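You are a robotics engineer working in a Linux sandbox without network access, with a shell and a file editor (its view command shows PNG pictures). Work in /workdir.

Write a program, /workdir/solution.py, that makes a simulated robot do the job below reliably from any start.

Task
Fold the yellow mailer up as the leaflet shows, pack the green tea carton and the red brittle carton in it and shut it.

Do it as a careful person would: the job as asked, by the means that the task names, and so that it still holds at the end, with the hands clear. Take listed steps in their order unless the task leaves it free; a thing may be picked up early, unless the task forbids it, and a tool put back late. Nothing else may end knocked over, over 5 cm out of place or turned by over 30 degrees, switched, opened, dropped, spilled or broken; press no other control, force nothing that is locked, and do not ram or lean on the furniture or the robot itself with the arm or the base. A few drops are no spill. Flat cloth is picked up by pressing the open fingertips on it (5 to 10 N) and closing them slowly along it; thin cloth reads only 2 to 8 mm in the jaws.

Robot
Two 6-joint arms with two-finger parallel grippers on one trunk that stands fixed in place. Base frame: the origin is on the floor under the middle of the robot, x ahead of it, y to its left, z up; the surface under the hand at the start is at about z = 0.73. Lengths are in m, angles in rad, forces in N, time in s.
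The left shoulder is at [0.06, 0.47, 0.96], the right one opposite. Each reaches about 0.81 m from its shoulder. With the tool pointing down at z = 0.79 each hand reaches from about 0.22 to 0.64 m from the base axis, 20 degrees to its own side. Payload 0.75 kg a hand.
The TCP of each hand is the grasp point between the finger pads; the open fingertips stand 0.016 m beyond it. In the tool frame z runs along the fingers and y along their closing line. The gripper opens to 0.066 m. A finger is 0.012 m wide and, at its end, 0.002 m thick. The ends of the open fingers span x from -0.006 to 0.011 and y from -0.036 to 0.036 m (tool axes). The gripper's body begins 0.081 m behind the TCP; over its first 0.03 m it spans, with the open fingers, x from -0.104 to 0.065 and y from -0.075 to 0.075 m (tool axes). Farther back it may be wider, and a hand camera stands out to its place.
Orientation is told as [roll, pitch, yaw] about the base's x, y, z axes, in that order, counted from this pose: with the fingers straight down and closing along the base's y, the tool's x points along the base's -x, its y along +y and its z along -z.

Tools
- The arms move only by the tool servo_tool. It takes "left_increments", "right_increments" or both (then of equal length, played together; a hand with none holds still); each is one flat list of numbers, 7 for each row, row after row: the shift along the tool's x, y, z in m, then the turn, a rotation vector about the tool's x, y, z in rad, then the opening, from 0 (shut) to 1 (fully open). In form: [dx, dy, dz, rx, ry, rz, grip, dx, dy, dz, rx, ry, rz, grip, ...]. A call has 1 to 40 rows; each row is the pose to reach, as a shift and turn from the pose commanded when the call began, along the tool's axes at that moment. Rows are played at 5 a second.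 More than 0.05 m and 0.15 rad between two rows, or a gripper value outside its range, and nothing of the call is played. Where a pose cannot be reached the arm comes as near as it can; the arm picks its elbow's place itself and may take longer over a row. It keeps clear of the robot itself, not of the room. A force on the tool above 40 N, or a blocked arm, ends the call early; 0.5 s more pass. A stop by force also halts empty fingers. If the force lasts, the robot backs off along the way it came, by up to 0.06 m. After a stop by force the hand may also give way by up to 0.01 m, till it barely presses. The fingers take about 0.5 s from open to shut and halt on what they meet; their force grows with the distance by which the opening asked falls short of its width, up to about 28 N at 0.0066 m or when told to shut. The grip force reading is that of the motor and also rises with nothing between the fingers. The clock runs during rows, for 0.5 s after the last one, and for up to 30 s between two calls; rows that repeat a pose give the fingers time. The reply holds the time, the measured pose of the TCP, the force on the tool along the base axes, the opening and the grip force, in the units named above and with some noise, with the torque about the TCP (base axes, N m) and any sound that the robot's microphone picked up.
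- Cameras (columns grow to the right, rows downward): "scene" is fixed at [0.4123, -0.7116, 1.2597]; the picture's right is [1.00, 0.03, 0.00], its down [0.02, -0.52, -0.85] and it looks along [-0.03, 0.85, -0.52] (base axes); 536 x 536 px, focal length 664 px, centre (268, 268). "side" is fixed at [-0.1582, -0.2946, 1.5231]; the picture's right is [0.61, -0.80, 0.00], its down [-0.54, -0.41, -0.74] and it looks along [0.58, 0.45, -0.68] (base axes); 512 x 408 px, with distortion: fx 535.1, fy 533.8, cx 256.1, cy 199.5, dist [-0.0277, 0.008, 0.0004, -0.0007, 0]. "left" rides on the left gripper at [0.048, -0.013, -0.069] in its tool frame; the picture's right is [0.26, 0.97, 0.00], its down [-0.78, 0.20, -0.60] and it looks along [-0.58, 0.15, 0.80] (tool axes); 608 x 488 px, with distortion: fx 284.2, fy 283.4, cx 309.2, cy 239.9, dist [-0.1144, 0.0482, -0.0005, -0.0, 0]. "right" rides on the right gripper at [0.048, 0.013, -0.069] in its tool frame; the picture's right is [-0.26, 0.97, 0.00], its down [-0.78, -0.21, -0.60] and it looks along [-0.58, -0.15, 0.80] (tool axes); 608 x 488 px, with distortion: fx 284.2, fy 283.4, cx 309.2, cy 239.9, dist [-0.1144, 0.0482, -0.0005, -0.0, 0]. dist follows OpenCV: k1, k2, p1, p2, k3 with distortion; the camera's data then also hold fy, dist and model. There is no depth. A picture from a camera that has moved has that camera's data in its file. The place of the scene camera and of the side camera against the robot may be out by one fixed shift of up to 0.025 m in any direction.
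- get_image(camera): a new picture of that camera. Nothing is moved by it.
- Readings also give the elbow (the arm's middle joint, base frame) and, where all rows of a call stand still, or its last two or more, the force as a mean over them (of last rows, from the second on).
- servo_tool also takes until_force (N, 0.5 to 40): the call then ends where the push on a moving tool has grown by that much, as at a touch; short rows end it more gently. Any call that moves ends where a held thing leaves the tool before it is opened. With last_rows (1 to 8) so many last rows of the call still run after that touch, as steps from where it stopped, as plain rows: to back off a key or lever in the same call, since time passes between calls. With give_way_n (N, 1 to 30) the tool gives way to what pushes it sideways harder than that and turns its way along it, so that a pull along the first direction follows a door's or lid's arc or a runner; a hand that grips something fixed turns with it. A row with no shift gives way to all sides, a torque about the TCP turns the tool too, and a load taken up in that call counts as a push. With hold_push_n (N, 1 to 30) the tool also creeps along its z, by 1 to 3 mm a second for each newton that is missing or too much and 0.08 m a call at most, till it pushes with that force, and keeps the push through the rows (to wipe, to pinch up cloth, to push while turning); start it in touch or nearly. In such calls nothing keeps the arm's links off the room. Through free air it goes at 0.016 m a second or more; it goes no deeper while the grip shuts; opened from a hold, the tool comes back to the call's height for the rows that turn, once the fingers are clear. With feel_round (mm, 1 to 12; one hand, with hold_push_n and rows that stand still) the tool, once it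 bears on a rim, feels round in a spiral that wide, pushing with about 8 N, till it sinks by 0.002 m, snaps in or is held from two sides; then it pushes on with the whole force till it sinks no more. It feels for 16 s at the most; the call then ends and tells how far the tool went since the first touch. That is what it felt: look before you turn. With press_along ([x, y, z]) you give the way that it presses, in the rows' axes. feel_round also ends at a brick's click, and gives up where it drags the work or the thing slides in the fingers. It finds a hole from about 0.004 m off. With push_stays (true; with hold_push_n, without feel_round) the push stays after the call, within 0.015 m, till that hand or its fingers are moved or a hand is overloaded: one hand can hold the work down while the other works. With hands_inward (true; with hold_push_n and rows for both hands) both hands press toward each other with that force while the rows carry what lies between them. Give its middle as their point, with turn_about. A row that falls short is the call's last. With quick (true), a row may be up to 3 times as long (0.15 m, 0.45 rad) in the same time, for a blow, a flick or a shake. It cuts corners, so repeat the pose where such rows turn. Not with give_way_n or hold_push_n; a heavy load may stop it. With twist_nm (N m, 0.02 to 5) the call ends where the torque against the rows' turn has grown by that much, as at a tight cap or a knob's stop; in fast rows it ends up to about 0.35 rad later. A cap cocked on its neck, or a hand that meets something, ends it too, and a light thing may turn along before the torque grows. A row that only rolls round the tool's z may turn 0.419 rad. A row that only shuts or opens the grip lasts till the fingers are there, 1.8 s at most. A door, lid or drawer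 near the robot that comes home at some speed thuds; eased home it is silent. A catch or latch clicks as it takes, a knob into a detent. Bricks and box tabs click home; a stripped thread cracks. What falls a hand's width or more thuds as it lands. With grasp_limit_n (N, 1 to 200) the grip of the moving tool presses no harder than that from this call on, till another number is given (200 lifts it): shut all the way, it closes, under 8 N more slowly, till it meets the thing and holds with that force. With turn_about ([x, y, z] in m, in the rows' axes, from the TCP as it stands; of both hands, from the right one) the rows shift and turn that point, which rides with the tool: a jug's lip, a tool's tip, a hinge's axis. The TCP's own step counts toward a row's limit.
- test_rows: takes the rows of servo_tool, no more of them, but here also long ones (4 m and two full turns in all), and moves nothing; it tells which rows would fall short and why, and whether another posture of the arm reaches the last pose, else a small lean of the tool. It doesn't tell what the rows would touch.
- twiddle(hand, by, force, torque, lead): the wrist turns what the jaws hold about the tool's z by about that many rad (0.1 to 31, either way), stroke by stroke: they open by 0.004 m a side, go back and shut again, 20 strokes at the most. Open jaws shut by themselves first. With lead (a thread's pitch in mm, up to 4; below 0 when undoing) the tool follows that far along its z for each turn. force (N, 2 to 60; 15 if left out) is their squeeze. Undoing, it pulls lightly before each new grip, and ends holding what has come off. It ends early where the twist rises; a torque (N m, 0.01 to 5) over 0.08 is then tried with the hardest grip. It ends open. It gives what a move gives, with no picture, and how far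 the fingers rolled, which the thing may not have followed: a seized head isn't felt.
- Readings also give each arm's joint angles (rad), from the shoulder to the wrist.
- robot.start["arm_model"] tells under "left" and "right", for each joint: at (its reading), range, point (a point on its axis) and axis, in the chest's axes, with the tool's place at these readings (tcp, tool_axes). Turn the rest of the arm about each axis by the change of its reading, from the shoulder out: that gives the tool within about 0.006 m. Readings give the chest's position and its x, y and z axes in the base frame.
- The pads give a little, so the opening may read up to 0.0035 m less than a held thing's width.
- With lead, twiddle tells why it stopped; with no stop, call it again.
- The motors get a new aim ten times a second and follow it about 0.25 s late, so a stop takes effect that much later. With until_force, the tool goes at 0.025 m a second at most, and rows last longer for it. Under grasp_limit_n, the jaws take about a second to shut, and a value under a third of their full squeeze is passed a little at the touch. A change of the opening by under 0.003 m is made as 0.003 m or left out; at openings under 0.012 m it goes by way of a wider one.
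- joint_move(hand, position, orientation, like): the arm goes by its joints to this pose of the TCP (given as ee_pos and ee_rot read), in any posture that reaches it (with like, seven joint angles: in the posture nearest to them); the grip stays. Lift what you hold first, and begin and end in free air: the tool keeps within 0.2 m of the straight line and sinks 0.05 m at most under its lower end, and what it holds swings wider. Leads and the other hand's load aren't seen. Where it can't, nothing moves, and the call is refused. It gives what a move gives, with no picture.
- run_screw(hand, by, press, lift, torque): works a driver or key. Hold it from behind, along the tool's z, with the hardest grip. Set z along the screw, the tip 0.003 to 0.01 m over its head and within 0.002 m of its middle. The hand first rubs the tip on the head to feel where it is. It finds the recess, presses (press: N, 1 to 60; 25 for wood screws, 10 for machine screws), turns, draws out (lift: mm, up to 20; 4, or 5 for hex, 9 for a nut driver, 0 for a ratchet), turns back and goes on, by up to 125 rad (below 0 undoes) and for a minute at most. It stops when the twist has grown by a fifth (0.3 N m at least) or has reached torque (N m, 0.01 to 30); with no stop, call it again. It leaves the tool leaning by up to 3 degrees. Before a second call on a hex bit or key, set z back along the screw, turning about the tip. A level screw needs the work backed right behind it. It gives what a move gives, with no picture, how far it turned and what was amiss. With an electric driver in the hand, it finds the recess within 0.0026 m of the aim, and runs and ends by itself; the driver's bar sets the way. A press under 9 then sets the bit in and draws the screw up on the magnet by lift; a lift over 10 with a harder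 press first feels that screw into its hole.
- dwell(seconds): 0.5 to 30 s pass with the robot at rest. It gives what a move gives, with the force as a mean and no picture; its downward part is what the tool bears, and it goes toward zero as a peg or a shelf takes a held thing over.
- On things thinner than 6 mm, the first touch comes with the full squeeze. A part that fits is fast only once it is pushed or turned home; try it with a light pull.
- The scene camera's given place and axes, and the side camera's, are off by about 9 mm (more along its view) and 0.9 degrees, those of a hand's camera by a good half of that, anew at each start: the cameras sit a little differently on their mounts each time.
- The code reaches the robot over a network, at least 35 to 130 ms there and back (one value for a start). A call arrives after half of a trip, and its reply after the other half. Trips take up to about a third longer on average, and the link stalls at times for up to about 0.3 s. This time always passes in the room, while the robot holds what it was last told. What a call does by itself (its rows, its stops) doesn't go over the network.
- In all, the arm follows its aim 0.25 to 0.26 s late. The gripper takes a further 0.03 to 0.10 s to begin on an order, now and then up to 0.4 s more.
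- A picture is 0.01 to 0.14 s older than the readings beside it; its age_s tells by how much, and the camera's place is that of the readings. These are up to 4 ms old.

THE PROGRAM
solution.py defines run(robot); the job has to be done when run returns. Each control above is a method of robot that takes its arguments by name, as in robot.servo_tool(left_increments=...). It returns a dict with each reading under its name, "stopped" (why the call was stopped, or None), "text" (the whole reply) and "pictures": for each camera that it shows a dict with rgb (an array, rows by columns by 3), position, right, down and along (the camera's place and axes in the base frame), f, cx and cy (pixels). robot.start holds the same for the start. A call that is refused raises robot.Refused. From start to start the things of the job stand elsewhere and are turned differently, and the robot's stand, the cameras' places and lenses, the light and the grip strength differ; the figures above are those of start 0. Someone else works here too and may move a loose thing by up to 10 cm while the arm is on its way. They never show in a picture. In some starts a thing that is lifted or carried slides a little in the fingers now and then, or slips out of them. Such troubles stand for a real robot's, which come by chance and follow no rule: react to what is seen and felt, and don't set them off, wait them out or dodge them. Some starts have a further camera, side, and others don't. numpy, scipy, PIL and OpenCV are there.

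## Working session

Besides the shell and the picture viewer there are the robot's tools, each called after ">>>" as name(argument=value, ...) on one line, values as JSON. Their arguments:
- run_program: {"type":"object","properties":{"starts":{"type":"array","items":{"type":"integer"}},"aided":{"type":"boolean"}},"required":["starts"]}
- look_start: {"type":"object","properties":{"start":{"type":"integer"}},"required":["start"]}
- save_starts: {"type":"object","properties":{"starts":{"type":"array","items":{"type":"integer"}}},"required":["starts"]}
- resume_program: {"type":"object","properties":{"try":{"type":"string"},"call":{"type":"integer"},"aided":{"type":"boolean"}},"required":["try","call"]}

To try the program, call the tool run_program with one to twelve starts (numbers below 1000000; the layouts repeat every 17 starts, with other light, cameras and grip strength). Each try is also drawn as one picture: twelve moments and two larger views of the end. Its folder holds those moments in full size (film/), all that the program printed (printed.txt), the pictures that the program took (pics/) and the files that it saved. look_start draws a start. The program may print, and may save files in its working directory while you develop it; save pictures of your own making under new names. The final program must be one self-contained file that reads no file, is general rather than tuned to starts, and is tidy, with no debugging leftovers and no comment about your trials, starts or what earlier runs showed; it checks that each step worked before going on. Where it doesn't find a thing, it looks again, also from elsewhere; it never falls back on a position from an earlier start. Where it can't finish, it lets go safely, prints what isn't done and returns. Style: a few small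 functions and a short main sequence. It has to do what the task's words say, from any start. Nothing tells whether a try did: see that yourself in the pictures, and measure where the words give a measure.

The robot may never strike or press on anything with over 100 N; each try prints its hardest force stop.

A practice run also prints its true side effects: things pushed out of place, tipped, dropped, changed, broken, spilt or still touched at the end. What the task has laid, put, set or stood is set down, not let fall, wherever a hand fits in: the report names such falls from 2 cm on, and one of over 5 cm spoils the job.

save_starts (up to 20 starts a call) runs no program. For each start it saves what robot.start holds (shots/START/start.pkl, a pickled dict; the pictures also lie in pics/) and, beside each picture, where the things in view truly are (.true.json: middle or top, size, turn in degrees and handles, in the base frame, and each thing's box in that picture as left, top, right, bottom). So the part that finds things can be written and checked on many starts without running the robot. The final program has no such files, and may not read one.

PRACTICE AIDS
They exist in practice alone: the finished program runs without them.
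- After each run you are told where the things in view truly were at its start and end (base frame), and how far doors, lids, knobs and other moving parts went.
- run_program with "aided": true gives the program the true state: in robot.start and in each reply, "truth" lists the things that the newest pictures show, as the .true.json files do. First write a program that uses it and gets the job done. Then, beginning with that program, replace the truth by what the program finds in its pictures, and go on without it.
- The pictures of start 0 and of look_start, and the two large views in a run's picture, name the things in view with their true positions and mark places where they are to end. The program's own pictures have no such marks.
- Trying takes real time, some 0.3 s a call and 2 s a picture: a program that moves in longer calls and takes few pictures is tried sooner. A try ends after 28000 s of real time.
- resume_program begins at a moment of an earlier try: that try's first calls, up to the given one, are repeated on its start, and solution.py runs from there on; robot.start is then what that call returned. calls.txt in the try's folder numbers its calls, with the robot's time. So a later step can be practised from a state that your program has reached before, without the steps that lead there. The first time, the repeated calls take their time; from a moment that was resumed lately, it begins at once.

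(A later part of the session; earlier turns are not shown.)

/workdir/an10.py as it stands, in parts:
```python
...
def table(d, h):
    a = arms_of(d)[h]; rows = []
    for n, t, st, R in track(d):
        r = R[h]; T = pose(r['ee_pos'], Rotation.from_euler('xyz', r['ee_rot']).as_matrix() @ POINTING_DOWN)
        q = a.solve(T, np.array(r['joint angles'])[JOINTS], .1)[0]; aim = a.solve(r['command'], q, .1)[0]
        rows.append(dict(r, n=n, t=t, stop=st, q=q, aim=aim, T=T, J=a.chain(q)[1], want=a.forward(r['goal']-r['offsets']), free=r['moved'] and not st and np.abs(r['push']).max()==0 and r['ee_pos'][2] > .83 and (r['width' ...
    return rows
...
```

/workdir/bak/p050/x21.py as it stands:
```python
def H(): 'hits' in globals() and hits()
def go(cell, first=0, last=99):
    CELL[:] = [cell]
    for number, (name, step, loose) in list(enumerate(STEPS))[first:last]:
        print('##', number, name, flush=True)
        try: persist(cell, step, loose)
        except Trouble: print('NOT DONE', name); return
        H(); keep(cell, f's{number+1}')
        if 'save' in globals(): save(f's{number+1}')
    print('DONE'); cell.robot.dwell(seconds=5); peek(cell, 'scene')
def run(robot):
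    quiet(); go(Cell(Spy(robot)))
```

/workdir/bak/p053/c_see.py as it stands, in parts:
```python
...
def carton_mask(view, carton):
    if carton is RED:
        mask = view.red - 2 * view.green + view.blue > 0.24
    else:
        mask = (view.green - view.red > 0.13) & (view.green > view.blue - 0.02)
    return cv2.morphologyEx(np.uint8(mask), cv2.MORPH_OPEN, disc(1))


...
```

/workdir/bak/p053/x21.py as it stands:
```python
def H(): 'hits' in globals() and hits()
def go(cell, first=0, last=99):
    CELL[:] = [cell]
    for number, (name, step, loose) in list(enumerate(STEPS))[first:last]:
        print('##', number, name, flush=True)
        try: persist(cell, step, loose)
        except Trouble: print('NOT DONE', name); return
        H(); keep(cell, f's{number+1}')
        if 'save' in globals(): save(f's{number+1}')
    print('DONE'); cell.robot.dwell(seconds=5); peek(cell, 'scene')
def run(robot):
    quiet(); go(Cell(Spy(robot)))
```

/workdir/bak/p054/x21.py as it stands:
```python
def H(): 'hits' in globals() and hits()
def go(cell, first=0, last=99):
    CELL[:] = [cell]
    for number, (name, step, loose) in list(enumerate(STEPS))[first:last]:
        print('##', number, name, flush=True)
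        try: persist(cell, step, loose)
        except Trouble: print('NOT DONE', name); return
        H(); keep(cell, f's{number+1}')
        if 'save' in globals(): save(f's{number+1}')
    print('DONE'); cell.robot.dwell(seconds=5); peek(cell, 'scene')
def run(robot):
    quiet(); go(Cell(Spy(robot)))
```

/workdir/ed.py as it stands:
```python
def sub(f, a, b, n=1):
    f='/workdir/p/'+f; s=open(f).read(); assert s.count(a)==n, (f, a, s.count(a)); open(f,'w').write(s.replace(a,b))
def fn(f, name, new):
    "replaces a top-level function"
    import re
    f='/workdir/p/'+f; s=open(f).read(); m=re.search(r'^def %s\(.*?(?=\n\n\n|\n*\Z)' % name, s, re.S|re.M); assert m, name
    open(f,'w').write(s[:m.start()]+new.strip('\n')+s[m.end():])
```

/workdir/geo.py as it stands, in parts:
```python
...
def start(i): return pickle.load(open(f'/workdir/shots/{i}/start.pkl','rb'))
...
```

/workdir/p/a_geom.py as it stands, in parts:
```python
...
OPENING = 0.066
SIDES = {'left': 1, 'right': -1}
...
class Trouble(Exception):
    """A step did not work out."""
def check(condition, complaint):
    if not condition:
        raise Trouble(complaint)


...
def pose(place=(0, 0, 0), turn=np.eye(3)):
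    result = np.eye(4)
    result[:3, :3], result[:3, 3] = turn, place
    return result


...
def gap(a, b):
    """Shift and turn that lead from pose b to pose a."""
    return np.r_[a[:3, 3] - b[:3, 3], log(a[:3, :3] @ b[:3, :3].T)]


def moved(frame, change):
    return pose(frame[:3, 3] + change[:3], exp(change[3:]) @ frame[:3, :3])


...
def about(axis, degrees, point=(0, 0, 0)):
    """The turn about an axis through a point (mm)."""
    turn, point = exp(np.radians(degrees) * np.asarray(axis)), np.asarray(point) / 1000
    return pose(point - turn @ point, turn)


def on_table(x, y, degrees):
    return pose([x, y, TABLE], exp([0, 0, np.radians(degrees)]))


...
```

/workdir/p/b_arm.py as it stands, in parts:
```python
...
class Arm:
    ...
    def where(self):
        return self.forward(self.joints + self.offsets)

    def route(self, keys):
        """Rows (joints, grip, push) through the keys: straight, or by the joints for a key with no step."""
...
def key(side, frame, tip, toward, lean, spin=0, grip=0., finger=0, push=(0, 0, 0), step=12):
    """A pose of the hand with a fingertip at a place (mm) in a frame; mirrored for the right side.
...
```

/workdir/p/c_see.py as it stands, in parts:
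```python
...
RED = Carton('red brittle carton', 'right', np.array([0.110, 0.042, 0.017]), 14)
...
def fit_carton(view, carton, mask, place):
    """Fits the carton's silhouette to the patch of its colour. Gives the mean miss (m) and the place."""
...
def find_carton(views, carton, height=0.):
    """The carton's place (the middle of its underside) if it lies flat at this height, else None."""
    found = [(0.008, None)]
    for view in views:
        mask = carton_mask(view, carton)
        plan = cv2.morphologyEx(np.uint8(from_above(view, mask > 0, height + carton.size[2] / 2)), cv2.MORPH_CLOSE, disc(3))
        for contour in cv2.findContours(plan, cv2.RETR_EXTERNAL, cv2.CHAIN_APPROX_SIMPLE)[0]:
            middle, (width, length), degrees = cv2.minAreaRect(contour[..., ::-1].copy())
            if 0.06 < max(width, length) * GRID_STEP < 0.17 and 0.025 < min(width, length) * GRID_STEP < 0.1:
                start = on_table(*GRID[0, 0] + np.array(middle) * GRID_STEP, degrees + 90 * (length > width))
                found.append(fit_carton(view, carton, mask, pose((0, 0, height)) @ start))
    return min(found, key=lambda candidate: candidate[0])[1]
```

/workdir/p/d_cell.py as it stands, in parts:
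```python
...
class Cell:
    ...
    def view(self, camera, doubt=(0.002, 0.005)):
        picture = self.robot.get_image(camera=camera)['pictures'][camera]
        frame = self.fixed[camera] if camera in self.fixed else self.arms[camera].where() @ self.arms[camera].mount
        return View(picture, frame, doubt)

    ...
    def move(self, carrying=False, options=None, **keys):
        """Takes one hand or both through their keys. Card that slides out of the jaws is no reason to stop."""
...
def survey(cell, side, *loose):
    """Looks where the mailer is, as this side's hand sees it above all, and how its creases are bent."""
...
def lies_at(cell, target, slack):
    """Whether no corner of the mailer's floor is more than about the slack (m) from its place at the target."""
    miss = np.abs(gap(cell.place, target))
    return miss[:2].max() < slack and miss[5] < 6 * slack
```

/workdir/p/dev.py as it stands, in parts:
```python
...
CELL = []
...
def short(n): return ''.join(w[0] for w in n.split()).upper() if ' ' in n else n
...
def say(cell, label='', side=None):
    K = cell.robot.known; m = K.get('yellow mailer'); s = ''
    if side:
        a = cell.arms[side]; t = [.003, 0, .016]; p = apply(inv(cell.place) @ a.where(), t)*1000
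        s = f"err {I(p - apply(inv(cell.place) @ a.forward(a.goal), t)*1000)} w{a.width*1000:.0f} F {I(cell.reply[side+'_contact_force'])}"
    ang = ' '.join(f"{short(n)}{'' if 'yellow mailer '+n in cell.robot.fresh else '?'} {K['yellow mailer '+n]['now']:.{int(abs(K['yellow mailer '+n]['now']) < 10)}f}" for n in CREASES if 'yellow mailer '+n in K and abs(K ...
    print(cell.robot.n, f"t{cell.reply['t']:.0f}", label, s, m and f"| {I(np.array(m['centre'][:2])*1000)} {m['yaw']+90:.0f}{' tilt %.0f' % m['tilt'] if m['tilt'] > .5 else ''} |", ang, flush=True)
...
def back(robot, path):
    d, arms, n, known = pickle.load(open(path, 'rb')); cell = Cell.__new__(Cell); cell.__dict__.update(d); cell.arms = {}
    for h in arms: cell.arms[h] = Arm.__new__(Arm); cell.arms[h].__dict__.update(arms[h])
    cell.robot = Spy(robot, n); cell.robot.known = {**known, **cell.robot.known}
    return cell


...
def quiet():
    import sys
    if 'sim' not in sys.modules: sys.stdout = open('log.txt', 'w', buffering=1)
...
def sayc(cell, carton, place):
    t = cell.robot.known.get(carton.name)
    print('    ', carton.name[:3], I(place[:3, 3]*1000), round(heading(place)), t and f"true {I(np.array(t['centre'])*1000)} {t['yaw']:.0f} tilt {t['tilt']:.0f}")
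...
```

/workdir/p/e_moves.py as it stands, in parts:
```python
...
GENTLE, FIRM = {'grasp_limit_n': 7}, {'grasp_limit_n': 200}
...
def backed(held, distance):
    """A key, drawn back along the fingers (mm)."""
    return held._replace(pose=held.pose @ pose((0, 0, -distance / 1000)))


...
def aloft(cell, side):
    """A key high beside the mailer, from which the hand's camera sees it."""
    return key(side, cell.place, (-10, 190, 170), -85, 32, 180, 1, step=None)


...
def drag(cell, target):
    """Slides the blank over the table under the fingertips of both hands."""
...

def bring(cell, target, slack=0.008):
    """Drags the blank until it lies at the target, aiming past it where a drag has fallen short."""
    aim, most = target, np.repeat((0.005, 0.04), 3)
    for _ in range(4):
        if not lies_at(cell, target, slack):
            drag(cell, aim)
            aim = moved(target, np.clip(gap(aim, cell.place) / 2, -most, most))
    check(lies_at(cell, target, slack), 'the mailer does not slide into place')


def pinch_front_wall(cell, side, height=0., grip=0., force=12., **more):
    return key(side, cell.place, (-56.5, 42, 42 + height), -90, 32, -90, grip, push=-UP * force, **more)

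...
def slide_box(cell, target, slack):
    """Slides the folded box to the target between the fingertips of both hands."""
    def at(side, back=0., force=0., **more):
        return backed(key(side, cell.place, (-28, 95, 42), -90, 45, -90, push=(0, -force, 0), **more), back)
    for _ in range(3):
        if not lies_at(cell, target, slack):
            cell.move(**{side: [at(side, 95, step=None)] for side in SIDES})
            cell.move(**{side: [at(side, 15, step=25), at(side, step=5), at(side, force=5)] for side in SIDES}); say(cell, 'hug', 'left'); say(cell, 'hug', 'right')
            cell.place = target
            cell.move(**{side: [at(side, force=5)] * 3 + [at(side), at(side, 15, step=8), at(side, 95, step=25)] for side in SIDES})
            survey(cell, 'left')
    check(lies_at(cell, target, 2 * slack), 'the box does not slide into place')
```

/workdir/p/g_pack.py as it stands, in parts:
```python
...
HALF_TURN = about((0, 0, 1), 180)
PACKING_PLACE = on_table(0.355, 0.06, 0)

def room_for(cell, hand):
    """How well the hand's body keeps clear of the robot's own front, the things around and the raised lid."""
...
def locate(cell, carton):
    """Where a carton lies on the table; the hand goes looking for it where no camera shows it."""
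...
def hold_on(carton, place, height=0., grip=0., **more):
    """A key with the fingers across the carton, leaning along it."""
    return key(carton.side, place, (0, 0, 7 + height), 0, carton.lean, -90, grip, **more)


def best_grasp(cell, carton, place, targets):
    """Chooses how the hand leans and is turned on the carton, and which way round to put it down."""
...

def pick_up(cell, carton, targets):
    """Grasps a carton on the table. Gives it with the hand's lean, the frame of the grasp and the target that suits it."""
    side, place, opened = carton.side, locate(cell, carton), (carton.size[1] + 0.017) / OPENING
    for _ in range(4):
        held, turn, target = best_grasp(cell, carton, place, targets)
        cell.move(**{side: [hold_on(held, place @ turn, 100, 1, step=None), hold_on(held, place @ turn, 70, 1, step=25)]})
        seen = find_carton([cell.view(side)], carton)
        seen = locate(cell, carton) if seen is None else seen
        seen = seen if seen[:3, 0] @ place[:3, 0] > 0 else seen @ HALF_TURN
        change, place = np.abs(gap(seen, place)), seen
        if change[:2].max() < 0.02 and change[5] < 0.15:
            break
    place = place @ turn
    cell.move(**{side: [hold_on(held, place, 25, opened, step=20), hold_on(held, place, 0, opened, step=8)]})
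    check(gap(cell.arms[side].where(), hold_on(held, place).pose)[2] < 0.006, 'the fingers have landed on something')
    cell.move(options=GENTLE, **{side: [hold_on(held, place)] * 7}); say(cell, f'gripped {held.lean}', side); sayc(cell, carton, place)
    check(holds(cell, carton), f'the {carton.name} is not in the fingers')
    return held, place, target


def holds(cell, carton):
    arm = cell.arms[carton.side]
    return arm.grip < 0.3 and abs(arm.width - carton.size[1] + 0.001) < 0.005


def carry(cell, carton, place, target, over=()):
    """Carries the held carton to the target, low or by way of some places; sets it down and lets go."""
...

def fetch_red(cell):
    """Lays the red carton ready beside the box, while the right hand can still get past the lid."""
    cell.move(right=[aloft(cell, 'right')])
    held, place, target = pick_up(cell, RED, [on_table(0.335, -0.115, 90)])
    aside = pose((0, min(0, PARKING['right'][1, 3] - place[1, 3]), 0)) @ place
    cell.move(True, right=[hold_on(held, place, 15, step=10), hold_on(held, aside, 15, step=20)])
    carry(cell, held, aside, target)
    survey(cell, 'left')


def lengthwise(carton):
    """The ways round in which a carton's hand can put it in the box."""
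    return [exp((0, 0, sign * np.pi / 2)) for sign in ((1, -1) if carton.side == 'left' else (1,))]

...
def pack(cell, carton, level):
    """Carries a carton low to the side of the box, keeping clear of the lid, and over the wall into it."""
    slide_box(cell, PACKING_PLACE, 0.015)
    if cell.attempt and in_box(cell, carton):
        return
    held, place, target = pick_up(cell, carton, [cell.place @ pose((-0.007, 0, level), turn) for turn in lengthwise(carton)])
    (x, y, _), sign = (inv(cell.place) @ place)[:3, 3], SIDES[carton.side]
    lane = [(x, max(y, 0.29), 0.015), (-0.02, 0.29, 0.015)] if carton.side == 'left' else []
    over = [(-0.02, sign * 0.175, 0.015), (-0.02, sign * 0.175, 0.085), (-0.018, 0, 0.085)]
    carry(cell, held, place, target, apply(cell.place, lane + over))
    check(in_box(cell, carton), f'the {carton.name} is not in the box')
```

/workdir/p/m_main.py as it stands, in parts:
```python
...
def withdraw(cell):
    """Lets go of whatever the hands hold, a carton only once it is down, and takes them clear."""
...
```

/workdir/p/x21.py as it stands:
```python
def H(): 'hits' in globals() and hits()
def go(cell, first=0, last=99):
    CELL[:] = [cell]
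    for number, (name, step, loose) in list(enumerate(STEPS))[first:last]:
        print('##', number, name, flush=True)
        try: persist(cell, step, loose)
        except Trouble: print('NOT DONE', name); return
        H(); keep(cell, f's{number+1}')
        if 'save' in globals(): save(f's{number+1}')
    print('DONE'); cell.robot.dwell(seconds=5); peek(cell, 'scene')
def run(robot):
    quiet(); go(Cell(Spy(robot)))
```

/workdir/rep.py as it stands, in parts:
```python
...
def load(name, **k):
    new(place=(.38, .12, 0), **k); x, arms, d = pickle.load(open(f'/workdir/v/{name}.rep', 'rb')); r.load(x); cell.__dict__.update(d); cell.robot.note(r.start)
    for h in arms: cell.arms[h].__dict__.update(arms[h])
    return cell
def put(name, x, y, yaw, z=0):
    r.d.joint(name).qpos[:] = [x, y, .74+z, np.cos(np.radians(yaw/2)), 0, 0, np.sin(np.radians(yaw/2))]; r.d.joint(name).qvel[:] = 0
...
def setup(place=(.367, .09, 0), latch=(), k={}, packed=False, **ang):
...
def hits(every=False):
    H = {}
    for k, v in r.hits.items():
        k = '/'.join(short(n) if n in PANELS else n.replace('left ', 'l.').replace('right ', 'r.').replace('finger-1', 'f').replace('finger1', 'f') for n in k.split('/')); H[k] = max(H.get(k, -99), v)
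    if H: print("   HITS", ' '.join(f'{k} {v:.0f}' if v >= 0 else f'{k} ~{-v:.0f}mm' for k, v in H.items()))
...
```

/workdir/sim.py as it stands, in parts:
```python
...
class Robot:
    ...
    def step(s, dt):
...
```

View /workdir/v/a.png

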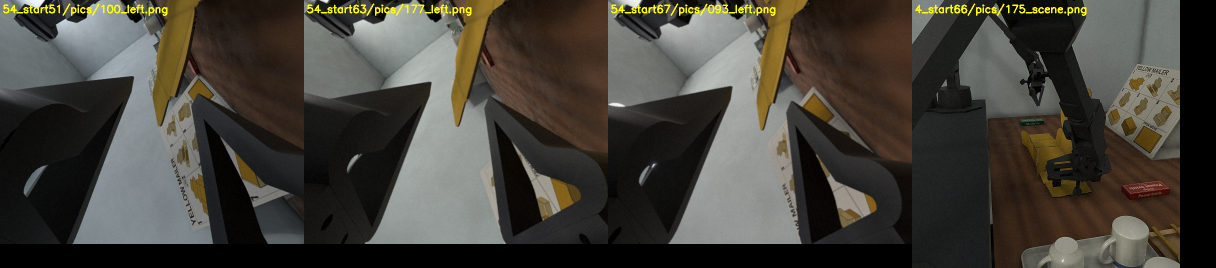

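```bash
cd /workdir && cat > /tmp/e1.py <<'EOF'
import sys; sys.path.insert(0,'/workdir')
from ed import *
sub('c_see.py', '''                found.append(fit_carton(view, carton, mask, pose((0, 0, height)) @ start))''', '''                if SIDES[carton.side] * (start[1, 3] - 0.12) > -0.15:
                    found.append(fit_carton(view, carton, mask, pose((0, 0, height)) @ start))''')
fn('e_moves.py', 'bring', '''
def bring(cell, target, slack=0.008):
    """Drags the blank until it lies at the target, aiming past it by as much as the last drag fell short."""
    lag, stride = np.repeat((0.004, 0.02), 3), np.repeat((0.06, 0.4), 3)
    for _ in range(6):
        if not lies_at(cell, target, slack):
            miss = gap(target, cell.place)
            aim = moved(cell.place, np.clip(miss + np.clip(2 * miss, -lag, lag), -stride, stride))
            drag(cell, aim)
            lag = np.minimum(0.8 * np.abs(gap(aim, cell.place)), stride / 4)
    check(lies_at(cell, target, slack), 'the mailer does not slide into place')
''')
fn('g_pack.py', 'pick_up', '''
def pick_up(cell, carton, targets):
    """Grasps a carton on the table. Gives it with the hand's lean, the frame of the grasp and the target that suits it."""
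    side, place, opened = carton.side, locate(cell, carton), (carton.size[1] + 0.017) / OPENING
    held, turn, target = best_grasp(cell, carton, place, targets)
    cell.move(**{side: [hold_on(held, place @ turn, 100, 1, step=None), hold_on(held, place @ turn, 70, 1, step=25)]})
    seen = find_carton([cell.view(side)], carton)
    check(seen is not None and np.linalg.norm(gap(seen, place)[:2]) < 0.03, f'the {carton.name} is not under the hand')
    place = (seen if seen[:3, 0] @ place[:3, 0] > 0 else seen @ HALF_TURN) @ turn
    cell.move(**{side: [hold_on(held, place, 25, opened, step=20), hold_on(held, place, 0, opened, step=6)]})
    check(gap(cell.arms[side].where(), hold_on(held, place).pose)[2] < 0.006, 'the fingers have landed on something')
    cell.move(options=GENTLE, **{side: [hold_on(held, place)] * 7}); say(cell, f'gripped {held.lean}', side); sayc(cell, carton, place)
    check(holds(cell, carton), f'the {carton.name} is not in the fingers')
    return held, place, target
''')
fn('g_pack.py', 'fetch_red', '''
def fetch_red(cell):
    """Lays the red carton ready beside the box. If the lid leaves the right hand no room, the box is slid aside first."""
    cell.move(right=[aloft(cell, 'right')])
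    place = locate(cell, RED)
    if np.linalg.norm(gap(place, READY_PLACE)[:2]) < 0.02 and abs(place[0, 0]) < 0.2:
        return
    clear = max(place[1, 3], READY_PLACE[1, 3] - 0.02) + 0.235
    if cell.place[1, 3] < clear:
        slide_box(cell, on_table(0.36, clear + 0.02, 0), 0.01)
    carry(cell, *pick_up(cell, RED, [READY_PLACE]))
    survey(cell, 'left')
''')
sub('g_pack.py', "PACKING_PLACE = on_table(0.355, 0.06, 0)", "PACKING_PLACE, READY_PLACE = on_table(0.355, 0.06, 0), on_table(0.335, -0.115, 90)")
sub('g_pack.py', '''        return
    held, place, target = pick_up(cell, carton, [cell.place''', '''        return
    if carton is RED:
        fetch_red(cell)
        slide_box(cell, PACKING_PLACE, 0.015)
    held, place, target = pick_up(cell, carton, [cell.place''')
EOF
python3 /tmp/e1.py; grep STATE runs/054_start52/log.txt runs/054_start67/log.txt| tail -12; cat > p/x22.py <<'EOF'
import glob
def resume(robot, pattern):
    for path in sorted(glob.glob('/workdir/runs/' + pattern + '.state')):
        if -.05 < robot.start['t'] - pickle.load(open(path, 'rb'))[0]['reply']['t'] < 1.2:
            print('from', path); cell = back(robot, path); CELL[:] = [cell]; return cell, int(path.split('/s')[-1].split('.')[0])
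def hug(cell, target, lean, spin, grip, force, x=-28, z=42, finger=0):
    def at(side, back=0., force=0., **more):
        return backed(key(side, cell.place, (x, 95, z), -90, lean, spin, grip, finger, push=(0, -force, 0), **more), back)
    cell.move(**{side: [at(side, 60, step=None)] for side in SIDES})
    cell.move(**{side: [at(side, 15, step=25), at(side, step=5), at(side, force=force)] for side in SIDES}); say(cell, 'hug', 'left'); say(cell, 'hug', 'right')
    cell.place = target
    cell.move(**{side: [at(side, force=force)] * 3 for side in SIDES}); say(cell, 'there', 'left'); say(cell, 'there', 'right')
    cell.move(**{side: [at(side), at(side, 15, step=8), at(side, 95, step=25)] for side in SIDES})
    survey(cell, 'left')
def run(robot):
    quiet(); cell, first = resume(robot, '054_start52/s9')
    for v in ((45, -90, 0, 10), (45, 180, 0, 5), (45, 180, 0, 9), (68, -90, 0, 8), (60, -90, .8, 8, -10), (30, 180, 0, 8)):
        for _ in range(2):
            t = on_table(.35 if cell.place[0, 3] > .367 else .385, .06, 0)
            print('VAR', v, t[0, 3])
            try: hug(cell, t, *v)
            except Trouble as e: print('Trouble', e); withdraw(cell); survey(cell, 'left')
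EOF
cat > /tmp/t.py <<'EOF'
setup((.385,.114,4), ('left','right'), dict(mu=.4, kc=.018), False, FW=89, BW=90)
for v in ((45, -90, 0, 10), (45, 180, 0, 5), (45, 180, 0, 9), (68, -90, 0, 8), (60, -90, .8, 8, -10), (30, 180, 0, 8)):
    print(v); hug(cell, on_table(.35 if cell.place[0, 3] > .367 else .385, .06, 0), *v); hits()
EOF
./mkp p/x21.py p/x22.py; python3 rep.py p/x22.py "exec(open('/tmp/t.py').read())" 2>&1 | grep -v "hug err\|there" | cut -c1-200
```

```text
runs/054_start52/log.txt:STATE s9 at call 201
runs/054_start67/log.txt:STATE s1 at call 26
runs/054_start67/log.txt:STATE s2 at call 42
runs/054_start67/log.txt:STATE s3 at call 45
runs/054_start67/log.txt:STATE s4 at call 85
runs/054_start67/log.txt:STATE s5 at call 116
runs/054_start67/log.txt:STATE s6 at call 131
runs/054_start67/log.txt:STATE s7 at call 171
runs/054_start67/log.txt:STATE s8 at call 205
runs/054_start67/log.txt:STATE s9 at call 221
runs/054_start67/log.txt:STATE s10 at call 264
runs/054_start67/log.txt:STATE s11 at call 303
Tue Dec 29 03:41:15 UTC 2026
(45, -90, 0, 10)
     anchored left 0,0,0,0,0,0
     anchored right 0,0,0,0,0,0
10   SEE 173 0.68 349,58,0 moved -1,-2,0 vs 0,-1,0 LOW 85(90) LWT 96(90)
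   HITS l.rail/LLW ~9mm r.rail/RLW ~10mm ROW/r.f 9 LOW/l.f 10
(45, 180, 0, 5)
18   SEE 122 0.57 384,60,0 moved -1,0,0 vs 0,0,0 LOW 85(90) LWT 97(90) RIW 86(90)
   HITS LOW/l.f 7 ROW/r.f 7
(45, 180, 0, 9)
26   SEE 116 0.57 349,60,0 moved -1,0,0 vs 0,0,0 LOW 85(90) LWT 98(90) RIW 85(90)
   HITS ROW/r.f 10 LOW/l.f 10
(68, -90, 0, 8)
34   SEE 138 0.69 384,59,0 moved -1,-1,0 vs 0,-1,0 LOW 90 LWT 104(90) LIW 95(90) RWT 79(90) RIW 85(90)
   HITS r.rail/mugs ~5mm LOW/l.f 7 ROW/r.f 7 r.cam/mugs ~0mm mugs/r.cam 51
(60, -90, 0.8, 8, -10)
42   SEE 169 0.69 350,59,0 moved 0,-1,0 vs 0,0,0 LWT 100(90) LIW 94(90) RWT 83(90) RIW 85(90)
   HITS mugs/r.cam 22 r.cam/mugs ~0mm LOW/l.f 9 ROW/r.f 9
(30, 180, 0, 8)
50   SEE 105 0.50 380,62,0 moved -5,2,0 vs 0,2,0 LFE 99(90) LBE 97(90) LOW 85(90) LWT 101(90) LIW 94(90) ROW 81(90) RWT 85(90)
   HITS r.cam/mugs ~1mm l.block/LLW 8 r.block/RLW 6 LOW/l.f 12 ROW/r.f 12
```

>>> resume_program(try="054_start52", call=201, aided=true)

```text
start 52: the program ran to its end; ended at 555 s after 84 calls; force stops 0; side effects: none; picture: runs/055_start52/film.png
truly, at the start (base frame, m): yellow mailer middle [0.33, 0.088, 0.731], turned -81.0 degrees; green tea carton middle [0.539, 0.328, 0.739], turned 161.0 degrees; yellow mailer inside top [0.334, 0.088, 0.733], turned -81.0 degrees; red brittle carton middle [0.558, -0.118, 0.738], turned 147.0 degrees; yellow mailer left inner wall middle [0.299, 0.282, 0.731], turned to 0.0 degrees (shut 90.0, open 0.0); green tea mat middle [0.377, -0.715, 0.732], turned -90.0 degrees; yellow mailer left wall top middle [0.305, 0.248, 0.731], turned to 0.0 degrees (shut 90.0, open 0.0); yellow mailer left back ear middle [0.399, 0.215, 0.731], turned to 0.0 degrees (shut 90.0, open 0.0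); yellow mailer left outer wall middle [0.31, 0.212, 0.731], turned to -0.0 degrees (shut 90.0, open 0.0); yellow mailer left lid wing middle [0.488, 0.22, 0.731], turned to -0.0 degrees (shut 90.0, open 0.0); banded mug middle [0.389, -0.416, 0.77], turned 177.0 degrees; yellow mailer left front ear middle [0.225, 0.187, 0.731], turned to -0.0 degrees (shut 90.0, open 0.0); banded cup middle [0.282, -0.417, 0.762], turned 177.0 degrees; yellow mailer back wall middle [0.418, 0.102, 0.731], turned to -0.0 degrees (shut 90.0, open 0.0); tea setting leaflet middle [0.673, -0.695, 0.863], turned -90.0 degrees; small mesh pot middle [0.515, -0.435, 0.774], turned 180.0 degrees
truly, at the end (base frame, m): yellow mailer middle [0.384, 0.062, 0.731], turned -90.0 degrees; green tea carton middle [0.387, 0.501, 0.739], turned 180.0 degrees; yellow mailer inside top [0.388, 0.062, 0.733], turned -90.0 degrees; red brittle carton middle [0.334, -0.116, 0.738], turned -90.0 degrees; yellow mailer left lid wing middle [0.441, 0.168, 0.852], turned to 2.1 degrees (shut 90.0, open 0.0); yellow mailer left wall top middle [0.384, 0.152, 0.797], turned to 88.9 degrees (shut 90.0, open 0.0); yellow mailer right lid wing middle [0.442, -0.044, 0.852], turned to -0.0 degrees (shut 90.0, open 0.0); yellow mailer right wall top middle [0.384, -0.028, 0.797], turned to 89.7 degrees (shut 90.0, open 0.0); yellow mailer left outer wall middle [0.384, 0.156, 0.764], turned to 89.6 degrees (shut 90.0, open 0.0); yellow mailer right outer wall middle [0.384, -0.031, 0.764], turned to 89.6 degrees (shut 90.0, open 0.0); yellow mailer left front ear middle [0.353, 0.152, 0.763], turned to 89.5 degrees (shut 90.0, open 0.0); yellow mailer left inner wall middle [0.384, 0.149, 0.765], turned to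 90.4 degrees (shut 90.0, open 0.0); yellow mailer right inner wall middle [0.384, -0.024, 0.765], turned to 89.7 degrees (shut 90.0, open 0.0); yellow mailer left back ear middle [0.416, 0.152, 0.763], turned to 89.6 degrees (shut 90.0, open 0.0); yellow mailer right back ear middle [0.416, -0.028, 0.763], turned to 89.5 degrees (shut 90.0, open 0.0); yellow mailer lid middle [0.442, 0.062, 0.851], turned to -0.3 degrees (shut 90.0, open 0.0)
truly, parts that move: yellow mailer left inner wall turns from 90 (shut) to 0 (open) degrees: 0 at the start, 0 to 109.2 on the way, 90.4 at the end; yellow mailer left wall top turns from 90 (shut) to 0 (open) degrees: 0 at the start, 0 to 89.6 on the way, 88.9 at the end; yellow mailer left back ear turns from 90 (shut) to 0 (open) degrees: 0 at the start, -10 to 160.9 on the way, 89.6 at the end; yellow mailer left outer wall turns from 90 (shut) to 0 (open) degrees: -0 at the start, -0.4 to 90.4 on the way, 89.6 at the end; yellow mailer left lid wing turns from 90 (shut) to 0 (open) degrees: -0 at the start, -23.6 to 42.6 on the way, 2.1 at the end; yellow mailer left front ear turns from 90 (shut) to 0 (open) degrees: -0 at the start, -40.1 to 150.4 on the way, 89.5 at the end; yellow mailer back wall turns from 90 (shut) to 0 (open) degrees: -0 at the start, -0 to 141 on the way, 89.4 at the end; yellow mailer right outer wall turns from 90 (shut) to 0 (open) degrees: -0 at the start, -0 to 90.4 on the way, 89.6 at the end
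```

```bash
cd /workdir; cat runs/055_start52/log.txt | awk '/^VAR/{printf "\n%s: ", $0} /hug err|there err/{printf "%s %s; ", $3, $5} /SEE/{printf "-> %s", $5} /Trouble|TEXT/{print}' | cut -c1-200
```

```text
VAR (45, -90, 0, 10) 0.35: hug 3,4,-3; hug 4,-3,-1; there -7,-11,3; there -11,13,7; -> 390,56,4
VAR (45, -90, 0, 10) 0.35: hug 3,3,-3; hug 4,-3,-1; there 0,-1,1; there 5,0,2; -> 386,59,3
VAR (45, 180, 0, 5) 0.35: hug 1,0,-1; hug 3,0,1; there 1,0,0; there 1,0,0; -> 348,59,0
VAR (45, 180, 0, 5) 0.385: hug 1,1,-2; hug 2,0,1; there 0,1,-2; there 0,1,0; -> 383,60,0
VAR (45, 180, 0, 9) 0.35: hug 1,1,0; hug 2,0,0; there 2,0,1; there 3,0,1; -> 350,59,0
VAR (45, 180, 0, 9) 0.385: hug 1,0,-1; hug 3,0,1; there 0,0,-2; there 1,0,0; -> 383,60,0
VAR (68, -90, 0, 8) 0.35: hug 2,2,-3; hug 2,-1,-2; there 3,2,0; there 3,-2,0; -> 382,60,0
VAR (68, -90, 0, 8) 0.35: hug 4,2,-2; hug 5,-1,0; there 3,1,0; there 4,-2,-1; -> 382,59,0
VAR (60, -90, 0.8, 8, -10) 0.35: hug 3,3,-1; hug 3,-2,-1; there 4,1,0; there 5,-2,0; -> 382,60,0
VAR (60, -90, 0.8, 8, -10) 0.35: hug 3,2,-1; hug 4,-2,-1; there 3,2,1; there 5,-2,0; -> 382,60,0
VAR (30, 180, 0, 8) 0.35: hug 1,0,0; hug 2,0,1; there 2,0,0; there 2,0,0; -> 351,59,0
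VAR (30, 180, 0, 8) 0.385: hug 2,1,-1; hug 2,1,2; there 0,1,-1; there 0,0,0; -> 382,60,0
```

```bash
cd /workdir && cat > /tmp/e1.py <<'EOF'
import sys; sys.path.insert(0,'/workdir')
from ed import *
sub('e_moves.py', "(-28, 95, 42), -90, 45, -90, push", "(-20, 95, 42), -90, 45, 180, push")
sub('e_moves.py', "force=5)", "force=6)", 2)
EOF
python3 /tmp/e1.py; cat > /tmp/t.py <<'EOF'
setup((.39,.118,0), ('left','right'), dict(mu=.4, kc=.018), False, FW=89, BW=90)
cell.fixed = {k: v for k, v in cell.fixed.items()}
put('red brittle carton', *RP); put('green tea carton', .39, .5, 0); r.step(.3)
go(cell, 8, 9); put('red brittle carton', *RQ); r.step(.3); go(cell, 9, 11)
EOF
(python3 rep.py p/x21.py "RP=(.505,-.059,0); RQ=(.41,-.10,90); exec(open('/tmp/t.py').read())" > /tmp/o1.txt 2>&1 &
python3 rep.py p/x21.py "RP=(.56,-.135,0); RQ=(.27,-.12,60); exec(open('/tmp/t.py').read())" > /tmp/o2.txt 2>&1 &
python3 rep.py p/x21.py "RP=(.55,-.04,70); RQ=(.335,-.115,90); exec(open('/tmp/t.py').read())" > /tmp/o3.txt 2>&1 ; wait); for i in 1 2 3; do grep -v "SEE\|anchored\|hug err\|peek" /tmp/o$i.txt | cut -c1-130; echo; done
```

```text
## 8 fetch the red carton
20 t21 gripped 14 err 0,0,0 w42 F -5,-4,6 | 357,196 -0 | 
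     red 508,-59,730 1 true 505,-59,739 0 tilt 0
22 t26 set err -1,-1,0 w42 F 0,-1,11 | 357,196 -0 | 
     red 335,-115,730 90 true 334,-118,738 89 tilt 0
   HITS LOW/l.f 7 ROW/r.f 9 red brittle carton/r.p f 12
DONE
## 9 pack the green carton
43 t51 gripped 0 err 0,0,0 w44 F 2,2,10 | 353,60 0 | 
     gre 390,500,730 0 true 390,500,740 -0 tilt 0
46 t63 set err 0,1,0 w44 F -11,13,9 | 353,56 -2 | BW 83
     gre 347,60,733 -90 true 346,60,742 -90 tilt 0
     in box 0.93 ('-6,3,3', 92)
   HITS LOW/l.f 6 ROW/r.f 8 green tea carton/l.p f 3 l.rail/LLW ~6mm l.rail/TF 0 l.rail/lid 1
## 10 pack the red carton
73 t89 gripped 14 err 0,0,0 w42 F -2,0,7 | 358,155 -0 | 
     red 410,-98,730 91 true 410,-100,739 90 tilt 0
75 t92 set err -1,-1,0 w42 F 0,-1,12 | 358,155 -0 | 
     red 335,-115,730 90 true 334,-118,738 89 tilt 0
94 t112 gripped 14 err 0,0,0 w42 F 0,0,9 | 354,60 0 | 
     red 335,-117,730 90 true 334,-118,739 90 tilt 0
96 t118 set err 0,0,0 w42 F 0,1,8 | 354,60 -0 | 
     red 347,60,752 90 true 346,60,760 90 tilt 0
     in box 1.09 ('-6,1,22', 90)
   HITS LOW/l.f 8 ROW/r.f 8 red brittle carton/r.p f 13 r.rail/lid ~1mm r.rail/TF ~10mm
DONE

## 8 fetch the red carton
12 t10 gripped 14 err 0,-1,0 w42 F -4,-3,6 | 389,118 -0 | FW 89 BW 89 LFE 90 LBE 90 LOW 90 LWT 90 LIW 90 RFE 90 RBE 90 ROW 90 RWT 
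     red 565,-135,730 1 true 560,-136,739 0 tilt 0
14 t15 set err -1,-1,0 w42 F 0,-1,11 | 388,118 -0 | 
     red 335,-115,730 90 true 334,-121,738 90 tilt 0
   HITS red brittle carton/r.p f 8
DONE
## 9 pack the green carton
36 t40 gripped 0 err 0,0,0 w44 F 2,2,10 | 353,60 -0 | 
     gre 390,500,730 0 true 390,500,740 -0 tilt 0
39 t51 set err 0,1,0 w44 F -11,13,9 | 353,56 -2 | BW 83
     gre 347,59,733 -90 true 346,60,742 -90 tilt 0
     in box 0.93 ('-6,3,3', 92)
   HITS LOW/l.f 9 ROW/r.f 5 green tea carton/l.p f 3 l.rail/LLW ~6mm l.rail/TF ~0mm l.rail/lid 0
## 10 pack the red carton
66 t76 gripped 14 err 0,0,0 w42 F -2,1,10 | 359,135 -0 | 
     red 271,-119,730 61 true 270,-120,738 60 tilt 0
68 t80 set err -1,-1,0 w42 F -12,-11,12 | 358,135 -0 | 
     red 335,-115,730 90 true 335,-117,738 89 tilt 0
87 t100 gripped 14 err 0,0,0 w42 F 0,0,9 | 353,60 0 | 
     red 335,-116,730 90 true 335,-116,738 90 tilt 0
89 t105 set err 0,0,0 w42 F 0,1,8 | 352,60 0 | 
     red 346,60,752 90 true 346,60,760 90 tilt 0
     in box 1.09 ('-5,2,22', 90)
   HITS LOW/l.f 8 ROW/r.f 8 red brittle carton/r.p f 12 r.rail/lid ~1mm r.rail/TF ~9mm
DONE

## 8 fetch the red carton
20 t22 gripped 14 err 1,1,2 w45 F -29,-27,8 | 357,215 -0 | 
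     red 552,-39,730 71 true 550,-40,739 70 tilt 0
22 t27 set err 1,0,3 w44 F -3,-4,15 | 357,215 -0 | 
     red 335,-115,730 90 true 335,-117,738 89 tilt 0
   HITS LOW/l.f 7 ROW/r.f 9 table/r.f 4 red brittle carton/r.p f 12
DONE
## 9 pack the green carton
43 t52 gripped 0 err 0,0,0 w44 F 2,2,10 | 353,60 -0 | 
     gre 390,500,730 0 true 390,500,740 -0 tilt 0
46 t63 set err 0,1,0 w44 F -11,13,9 | 353,56 -2 | BW 83
     gre 347,60,733 -90 true 346,60,742 -90 tilt 0
     in box 0.93 ('-6,3,3', 92)
   HITS LOW/l.f 8 ROW/r.f 8 green tea carton/l.p f 3 l.rail/LLW ~6mm l.rail/TF ~0mm l.rail/lid 1
## 10 pack the red carton
66 t82 gripped 14 err 0,0,0 w42 F 0,0,9 | 351,56 -2 | 
     red 335,-113,730 91 true 335,-115,738 90 tilt 0
68 t87 set err 0,0,0 w42 F -1,0,8 | 351,57 -2 | 
     red 345,57,752 88 true 344,56,760 88 tilt 0
     in box 1.06 ('-5,1,22', 89)
   HITS red brittle carton/r.p f 12 r.rail/lid ~1mm r.rail/TF ~9mm
DONE
```

```bash
cd /workdir && cat > /tmp/e1.py <<'EOF'
import sys; sys.path.insert(0,'/workdir')
from ed import *
fn('g_pack.py', 'best_grasp', '''
def best_grasp(cell, carton, place, targets):
    """Chooses how the hand leans and is turned on the carton, and which way round to put it down.

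    The hand stands square to the carton unless it needs a slant to reach it.
    """
    arm = cell.arms[carton.side]
    for tilts, leans in (((0,), (0, -15)), ((9, -9), (0, -15)), ((16, -16), (0, -15)), ((0, 16, -16), (22,))):
        found = []
        for end, tilt, lean, target in product((np.eye(4), HALF_TURN), tilts, leans, targets):
            held, turn = carton._replace(lean=carton.lean + lean), end @ about((1, 0, 0), tilt, (0, 0, 7))
            keys = [hold_on(held, place @ turn, 100, step=None), hold_on(held, place @ turn, -5, step=40),
                    hold_on(held, target, 80, step=40), hold_on(held, target, step=40)]
            with suppress(Trouble):
                joints = np.array([row[0] for row in arm.route(keys)])
                leeway = min(0.1, np.abs(joints[:, None] - arm.limits).min())
                check(leeway > 0.02, 'a joint is at its limit')
                found.append((room_for(cell, keys[1]) + leeway / 5 - len(joints) * 1e-4 - abs(lean) * 1e-3, held, turn, target))
        if found:
            return max(found, key=lambda option: option[0])[1:]
    raise Trouble(f'the {carton.name} is out of reach')
''')
EOF
python3 /tmp/e1.py; cat > /tmp/t.py <<'EOF'
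setup((.36,.2,0), ('left','right'), dict(mu=.4, kc=.018), False, FW=89, BW=90)
cell.move(right=[aloft(cell, 'right')])
import time
for x, y in ((.56,-.04),(.6,-.05),(.63,-.07),(.6,-.135),(.65,-.135),(.63,-.2),(.56,-.22)):
    o = []
    for h in (0, 30, 60, 90, 120, 150):
        t=time.time()
        try: held, turn, _ = best_grasp(cell, RED, on_table(x, y, h), [READY_PLACE]); o.append(f'{held.lean}/{np.degrees(np.arcsin(turn[2,1])):.0f}')
        except Trouble: o.append('X')
    print(x, y, o, round(time.time()-t,1))
EOF
python3 rep.py p/x21.py "exec(open('/tmp/t.py').read())" 2>&1 | cut -c1-150
```

```text
     anchored right 0,0,0,0,0,0
0.56 -0.04 ['14/16', '36/-16', '36/-16', '14/-16', 'X', 'X'] 1.4
0.6 -0.05 ['36/16', '36/-16', '36/-16', '36/-16', 'X', 'X'] 1.5
0.63 -0.07 ['36/16', '36/0', '36/-16', 'X', 'X', 'X'] 1.4
0.6 -0.135 ['14/9', '14/0', '14/-9', '14/-9', '14/16', '14/9'] 0.6
0.65 -0.135 ['36/0', '36/-16', '36/-16', 'X', 'X', 'X'] 1.5
0.63 -0.2 ['14/0', '14/0', '14/-9', '14/-9', '14/16', '14/9'] 0.6
0.56 -0.22 ['-1/0', '14/0', '14/0', '14/0', '14/0', '14/0'] 0.2
```

```bash
cd /workdir && ./mkp p/x21.py && mkdir -p bak/p056 && cp p/*.py bak/p056/
```

```text
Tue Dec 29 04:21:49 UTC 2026
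```

>>> run_program(starts=[68,69,70,71,72,73,74,75,77,80,81,83], aided=true)

```text
start 68: the program ran to its end; ended at 768 s after 425 calls; force stops 0; side effects: none; picture: runs/056_start68/film.png
truly, at the start (base frame, m): yellow mailer middle [0.307, 0.149, 0.731], turned -114.0 degrees; green tea carton middle [0.305, 0.492, 0.739], turned 93.0 degrees; yellow mailer inside top [0.311, 0.147, 0.733], turned -114.0 degrees; red brittle carton middle [0.423, -0.198, 0.738], turned 137.0 degrees; yellow mailer right outer wall middle [0.256, 0.033, 0.731], turned to -0.0 degrees (shut 90.0, open 0.0); yellow mailer right wall top middle [0.242, 0.001, 0.731], turned to 0.0 degrees (shut 90.0, open 0.0); yellow mailer right back ear middle [0.341, 0.008, 0.731], turned to 0.0 degrees (shut 90.0, open 0.0); yellow mailer right inner wall middle [0.227, -0.032, 0.731], turned to 0.0 degrees (shut 90.0, open 0.0); yellow mailer right front ear middle [0.18, 0.079, 0.731], turned to -0.0 degrees (shut 90.0, open 0.0); yellow mailer right lid wing middle [0.426, -0.02, 0.731], turned to 0.0 degrees (shut 90.0, open 0.0); yellow mailer back wall middle [0.388, 0.113, 0.731], turned to -0.0 degrees (shut 90.0, open 0.0); yellow mailer left inner wall middle [0.386, 0.329, 0.731], turned to 0.0 degrees (shut 90.0, open 0.0); yellow mailer left wall top middle [0.372, 0.297, 0.731], turned to 0.0 degrees (shut 90.0, open 0.0); yellow mailer front wall middle [0.226, 0.185, 0.731], turned to 0.0 degrees (shut 90.0, open 0.0); yellow mailer lid middle [0.468, 0.078, 0.731], turned to -0.0 degrees (shut 90.0, open 0.0); yellow mailer left front ear middle [0.273, 0.289, 0.731], turned to -0.0 degrees (shut 90.0, open 0.0)
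truly, at the end (base frame, m): yellow mailer middle [0.357, 0.03, 0.732], turned -88.0 degrees; yellow mailer right wall top middle [0.359, -0.06, 0.796], turned to 93.5 degrees (shut 90.0, open 0.0); yellow mailer left wall top middle [0.354, 0.12, 0.796], turned to 94.8 degrees (shut 90.0, open 0.0); yellow mailer right outer wall middle [0.36, -0.063, 0.764], turned to 89.6 degrees (shut 90.0, open 0.0); yellow mailer left outer wall middle [0.354, 0.124, 0.764], turned to 89.6 degrees (shut 90.0, open 0.0); yellow mailer right lid wing middle [0.36, -0.052, 0.771], turned to 89.0 degrees (shut 90.0, open 0.0); yellow mailer left lid wing middle [0.355, 0.112, 0.771], turned to 89.0 degrees (shut 90.0, open 0.0); yellow mailer right inner wall middle [0.359, -0.056, 0.764], turned to 85.8 degrees (shut 90.0, open 0.0); yellow mailer left inner wall middle [0.354, 0.116, 0.764], turned to 84.6 degrees (shut 90.0, open 0.0); banded mug middle [0.389, -0.325, 0.77], turned -174.0 degrees; banded cup middle [0.282, -0.324, 0.762], turned -174.0 degrees; yellow mailer lid middle [0.357, 0.03, 0.795], turned to 90.5 degrees (shut 90.0, open 0.0); yellow mailer tuck flap middle [0.303, 0.028, 0.764], turned to 89.1 degrees (shut 90.0, open 0.0); yellow mailer front wall middle [0.3, 0.028, 0.764], turned to 89.2 degrees (shut 90.0, open 0.0); yellow mailer back wall middle [0.413, 0.032, 0.764], turned to 91.2 degrees (shut 90.0, open 0.0); brass spoon middle [0.49, -0.32, 0.744], turned -90.0 degrees
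truly, parts that move: yellow mailer right outer wall turns from 90 (shut) to 0 (open) degrees: -0 at the start, -0 to 90.4 on the way, 89.6 at the end; yellow mailer right wall top turns from 90 (shut) to 0 (open) degrees: 0 at the start, -0.4 to 93.6 on the way, 93.5 at the end; yellow mailer right back ear turns from 90 (shut) to 0 (open) degrees: 0 at the start, -3.1 to 156.2 on the way, 89.5 at the end; yellow mailer right inner wall turns from 90 (shut) to 0 (open) degrees: 0 at the start, 0 to 108 on the way, 85.8 at the end; yellow mailer right front ear turns from 90 (shut) to 0 (open) degrees: -0 at the start, -31.3 to 147.2 on the way, 89.5 at the end; yellow mailer right lid wing turns from 90 (shut) to 0 (open) degrees: 0 at the start, -19.1 to 89 on the way, 89 at the end; yellow mailer back wall turns from 90 (shut) to 0 (open) degrees: -0 at the start, -0 to 136.8 on the way, 91.2 at the end; yellow mailer left inner wall turns from 90 (shut) to 0 (open) degrees: 0 at the start, 0 to 109 on the way, 84.6 at the end

start 69: the program ran to its end; ended at 707 s after 374 calls; force stops 0; side effects: none; picture: runs/056_start69/film.png
truly, at the start (base frame, m): yellow mailer middle [0.33, 0.088, 0.731], turned -81.0 degrees; green tea carton middle [0.539, 0.328, 0.739], turned 161.0 degrees; yellow mailer inside top [0.334, 0.088, 0.733], turned -81.0 degrees; red brittle carton middle [0.558, -0.118, 0.738], turned 147.0 degrees; yellow mailer right wall top middle [0.356, -0.072, 0.731], turned to 0.0 degrees (shut 90.0, open 0.0); yellow mailer right outer wall middle [0.35, -0.037, 0.731], turned to -0.0 degrees (shut 90.0, open 0.0); yellow mailer right inner wall middle [0.361, -0.107, 0.731], turned to 0.0 degrees (shut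 90.0, open 0.0); yellow mailer right front ear middle [0.262, -0.04, 0.731], turned to -0.0 degrees (shut 90.0, open 0.0); yellow mailer right back ear middle [0.435, -0.012, 0.731], turned to 0.0 degrees (shut 90.0, open 0.0); yellow mailer left lid wing middle [0.488, 0.22, 0.731], turned to -0.0 degrees (shut 90.0, open 0.0); yellow mailer left back ear middle [0.399, 0.215, 0.731], turned to 0.0 degrees (shut 90.0, open 0.0); yellow mailer front wall middle [0.243, 0.074, 0.731], turned to 0.0 degrees (shut 90.0, open 0.0); yellow mailer left inner wall middle [0.299, 0.282, 0.731], turned to 0.0 degrees (shut 90.0, open 0.0); yellow mailer back wall middle [0.418, 0.102, 0.731], turned to -0.0 degrees (shut 90.0, open 0.0); yellow mailer right lid wing middle [0.521, 0.011, 0.731], turned to 0.0 degrees (shut 90.0, open 0.0); yellow mailer left wall top middle [0.305, 0.248, 0.731], turned to 0.0 degrees (shut 90.0, open 0.0)
truly, at the end (base frame, m): yellow mailer middle [0.372, 0.031, 0.731], turned -90.0 degrees; yellow mailer right wall top middle [0.372, -0.059, 0.796], turned to 93.3 degrees (shut 90.0, open 0.0); yellow mailer left wall top middle [0.372, 0.121, 0.796], turned to 94.7 degrees (shut 90.0, open 0.0); yellow mailer left outer wall middle [0.372, 0.125, 0.764], turned to 89.6 degrees (shut 90.0, open 0.0); yellow mailer right outer wall middle [0.372, -0.062, 0.764], turned to 89.6 degrees (shut 90.0, open 0.0); yellow mailer left lid wing middle [0.373, 0.114, 0.772], turned to 89.0 degrees (shut 90.0, open 0.0); yellow mailer right lid wing middle [0.373, -0.051, 0.772], turned to 89.0 degrees (shut 90.0, open 0.0); yellow mailer left inner wall middle [0.372, 0.118, 0.764], turned to 84.7 degrees (shut 90.0, open 0.0); yellow mailer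 right inner wall middle [0.372, -0.055, 0.764], turned to 86.1 degrees (shut 90.0, open 0.0); banded mug middle [0.389, -0.325, 0.77], turned -174.0 degrees; banded cup middle [0.282, -0.324, 0.762], turned -174.0 degrees; yellow mailer lid middle [0.373, 0.031, 0.796], turned to 89.8 degrees (shut 90.0, open 0.0); yellow mailer tuck flap middle [0.318, 0.031, 0.766], turned to 89.8 degrees (shut 90.0, open 0.0); yellow mailer front wall middle [0.315, 0.031, 0.764], turned to 89.2 degrees (shut 90.0, open 0.0); yellow mailer back wall middle [0.428, 0.031, 0.764], turned to 91.2 degrees (shut 90.0, open 0.0); brass spoon middle [0.49, -0.32, 0.744], turned -90.0 degrees
truly, parts that move: yellow mailer right wall top turns from 90 (shut) to 0 (open) degrees: 0 at the start, -0.5 to 93.3 on the way, 93.3 at the end; yellow mailer right outer wall turns from 90 (shut) to 0 (open) degrees: -0 at the start, -0 to 90.4 on the way, 89.6 at the end; yellow mailer right inner wall turns from 90 (shut) to 0 (open) degrees: 0 at the start, 0 to 109.3 on the way, 86.1 at the end; yellow mailer right front ear turns from 90 (shut) to 0 (open) degrees: -0 at the start, -34.2 to 147.6 on the way, 89.5 at the end; yellow mailer right back ear turns from 90 (shut) to 0 (open) degrees: 0 at the start, -10.4 to 158.4 on the way, 89.5 at the end; yellow mailer left lid wing turns from 90 (shut) to 0 (open) degrees: -0 at the start, -24 to 95.7 on the way, 89 at the end; yellow mailer left back ear turns from 90 (shut) to 0 (open) degrees: 0 at the start, -10.4 to 157.6 on the way, 89.5 at the end; yellow mailer front wall turns from 90 (shut) to 0 (open) degrees: 0 at the start, 0 to 148.6 on the way, 89.2 at the end

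start 70: the program ran to its end; ended at 632 s after 286 calls; force stops 0; side effects: none; picture: runs/056_start70/film.png
truly, at the start (base frame, m): yellow mailer middle [0.352, 0.161, 0.731], turned -71.0 degrees; green tea carton middle [0.316, 0.508, 0.739], turned -63.0 degrees; yellow mailer inside top [0.356, 0.162, 0.733], turned -71.0 degrees; red brittle carton middle [0.522, -0.137, 0.738], turned 7.0 degrees; banded mug middle [0.389, -0.416, 0.77], turned 177.0 degrees; green tea mat middle [0.377, -0.715, 0.732], turned -90.0 degrees; small mesh pot middle [0.515, -0.435, 0.774], turned -180.0 degrees; banded cup middle [0.282, -0.416, 0.762], turned 177.0 degrees; yellow mailer left inner wall middle [0.288, 0.347, 0.731], turned to 0.0 degrees (shut 90.0, open 0.0); yellow mailer left back ear middle [0.398, 0.298, 0.731], turned to 0.0 degrees (shut 90.0, open 0.0); yellow mailer left wall top middle [0.3, 0.314, 0.731], turned to 0.0 degrees (shut 90.0, open 0.0); cup tray middle [0.34, -0.37, 0.738], turned -90.0 degrees; yellow mailer left lid wing middle [0.485, 0.319, 0.731], turned to -0.0 degrees (shut 90.0, open 0.0); banded mug middle [0.389, -0.324, 0.77], turned -174.0 degrees; yellow mailer left outer wall middle [0.311, 0.28, 0.731], turned to -0.0 degrees (shut 90.0, open 0.0); tea setting leaflet middle [0.674, -0.695, 0.863], turned -90.0 degrees
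truly, at the end (base frame, m): yellow mailer middle [0.363, 0.027, 0.732], turned -90.0 degrees; green tea carton middle [0.359, 0.027, 0.743], turned 90.0 degrees; yellow mailer inside top [0.367, 0.027, 0.733], turned -90.0 degrees; red brittle carton middle [0.35, 0.034, 0.761], turned 90.0 degrees; yellow mailer right wall top middle [0.363, -0.063, 0.796], turned to 93.3 degrees (shut 90.0, open 0.0); yellow mailer left wall top middle [0.363, 0.117, 0.796], turned to 94.8 degrees (shut 90.0, open 0.0); yellow mailer right outer wall middle [0.363, -0.067, 0.764], turned to 89.6 degrees (shut 90.0, open 0.0); yellow mailer right lid wing middle [0.364, -0.056, 0.77], turned to 89.1 degrees (shut 90.0, open 0.0); yellow mailer left outer wall middle [0.363, 0.12, 0.764], turned to 89.6 degrees (shut 90.0, open 0.0); yellow mailer right inner wall middle [0.363, -0.06, 0.764], turned to 86.1 degrees (shut 90.0, open 0.0); yellow mailer right front ear middle [0.331, -0.063, 0.763], turned to 89.5 degrees (shut 90.0, open 0.0); yellow mailer left lid wing middle [0.364, 0.109, 0.77], turned to 89.0 degrees (shut 90.0, open 0.0); yellow mailer left inner wall middle [0.363, 0.113, 0.764], turned to 84.5 degrees (shut 90.0, open 0.0); yellow mailer left front ear middle [0.331, 0.117, 0.763], turned to 89.5 degrees (shut 90.0, open 0.0); yellow mailer left back ear middle [0.393, 0.117, 0.762], turned to 89.5 degrees (shut 90.0, open 0.0); banded mug middle [0.389, -0.324, 0.77], turned -174.0 degrees
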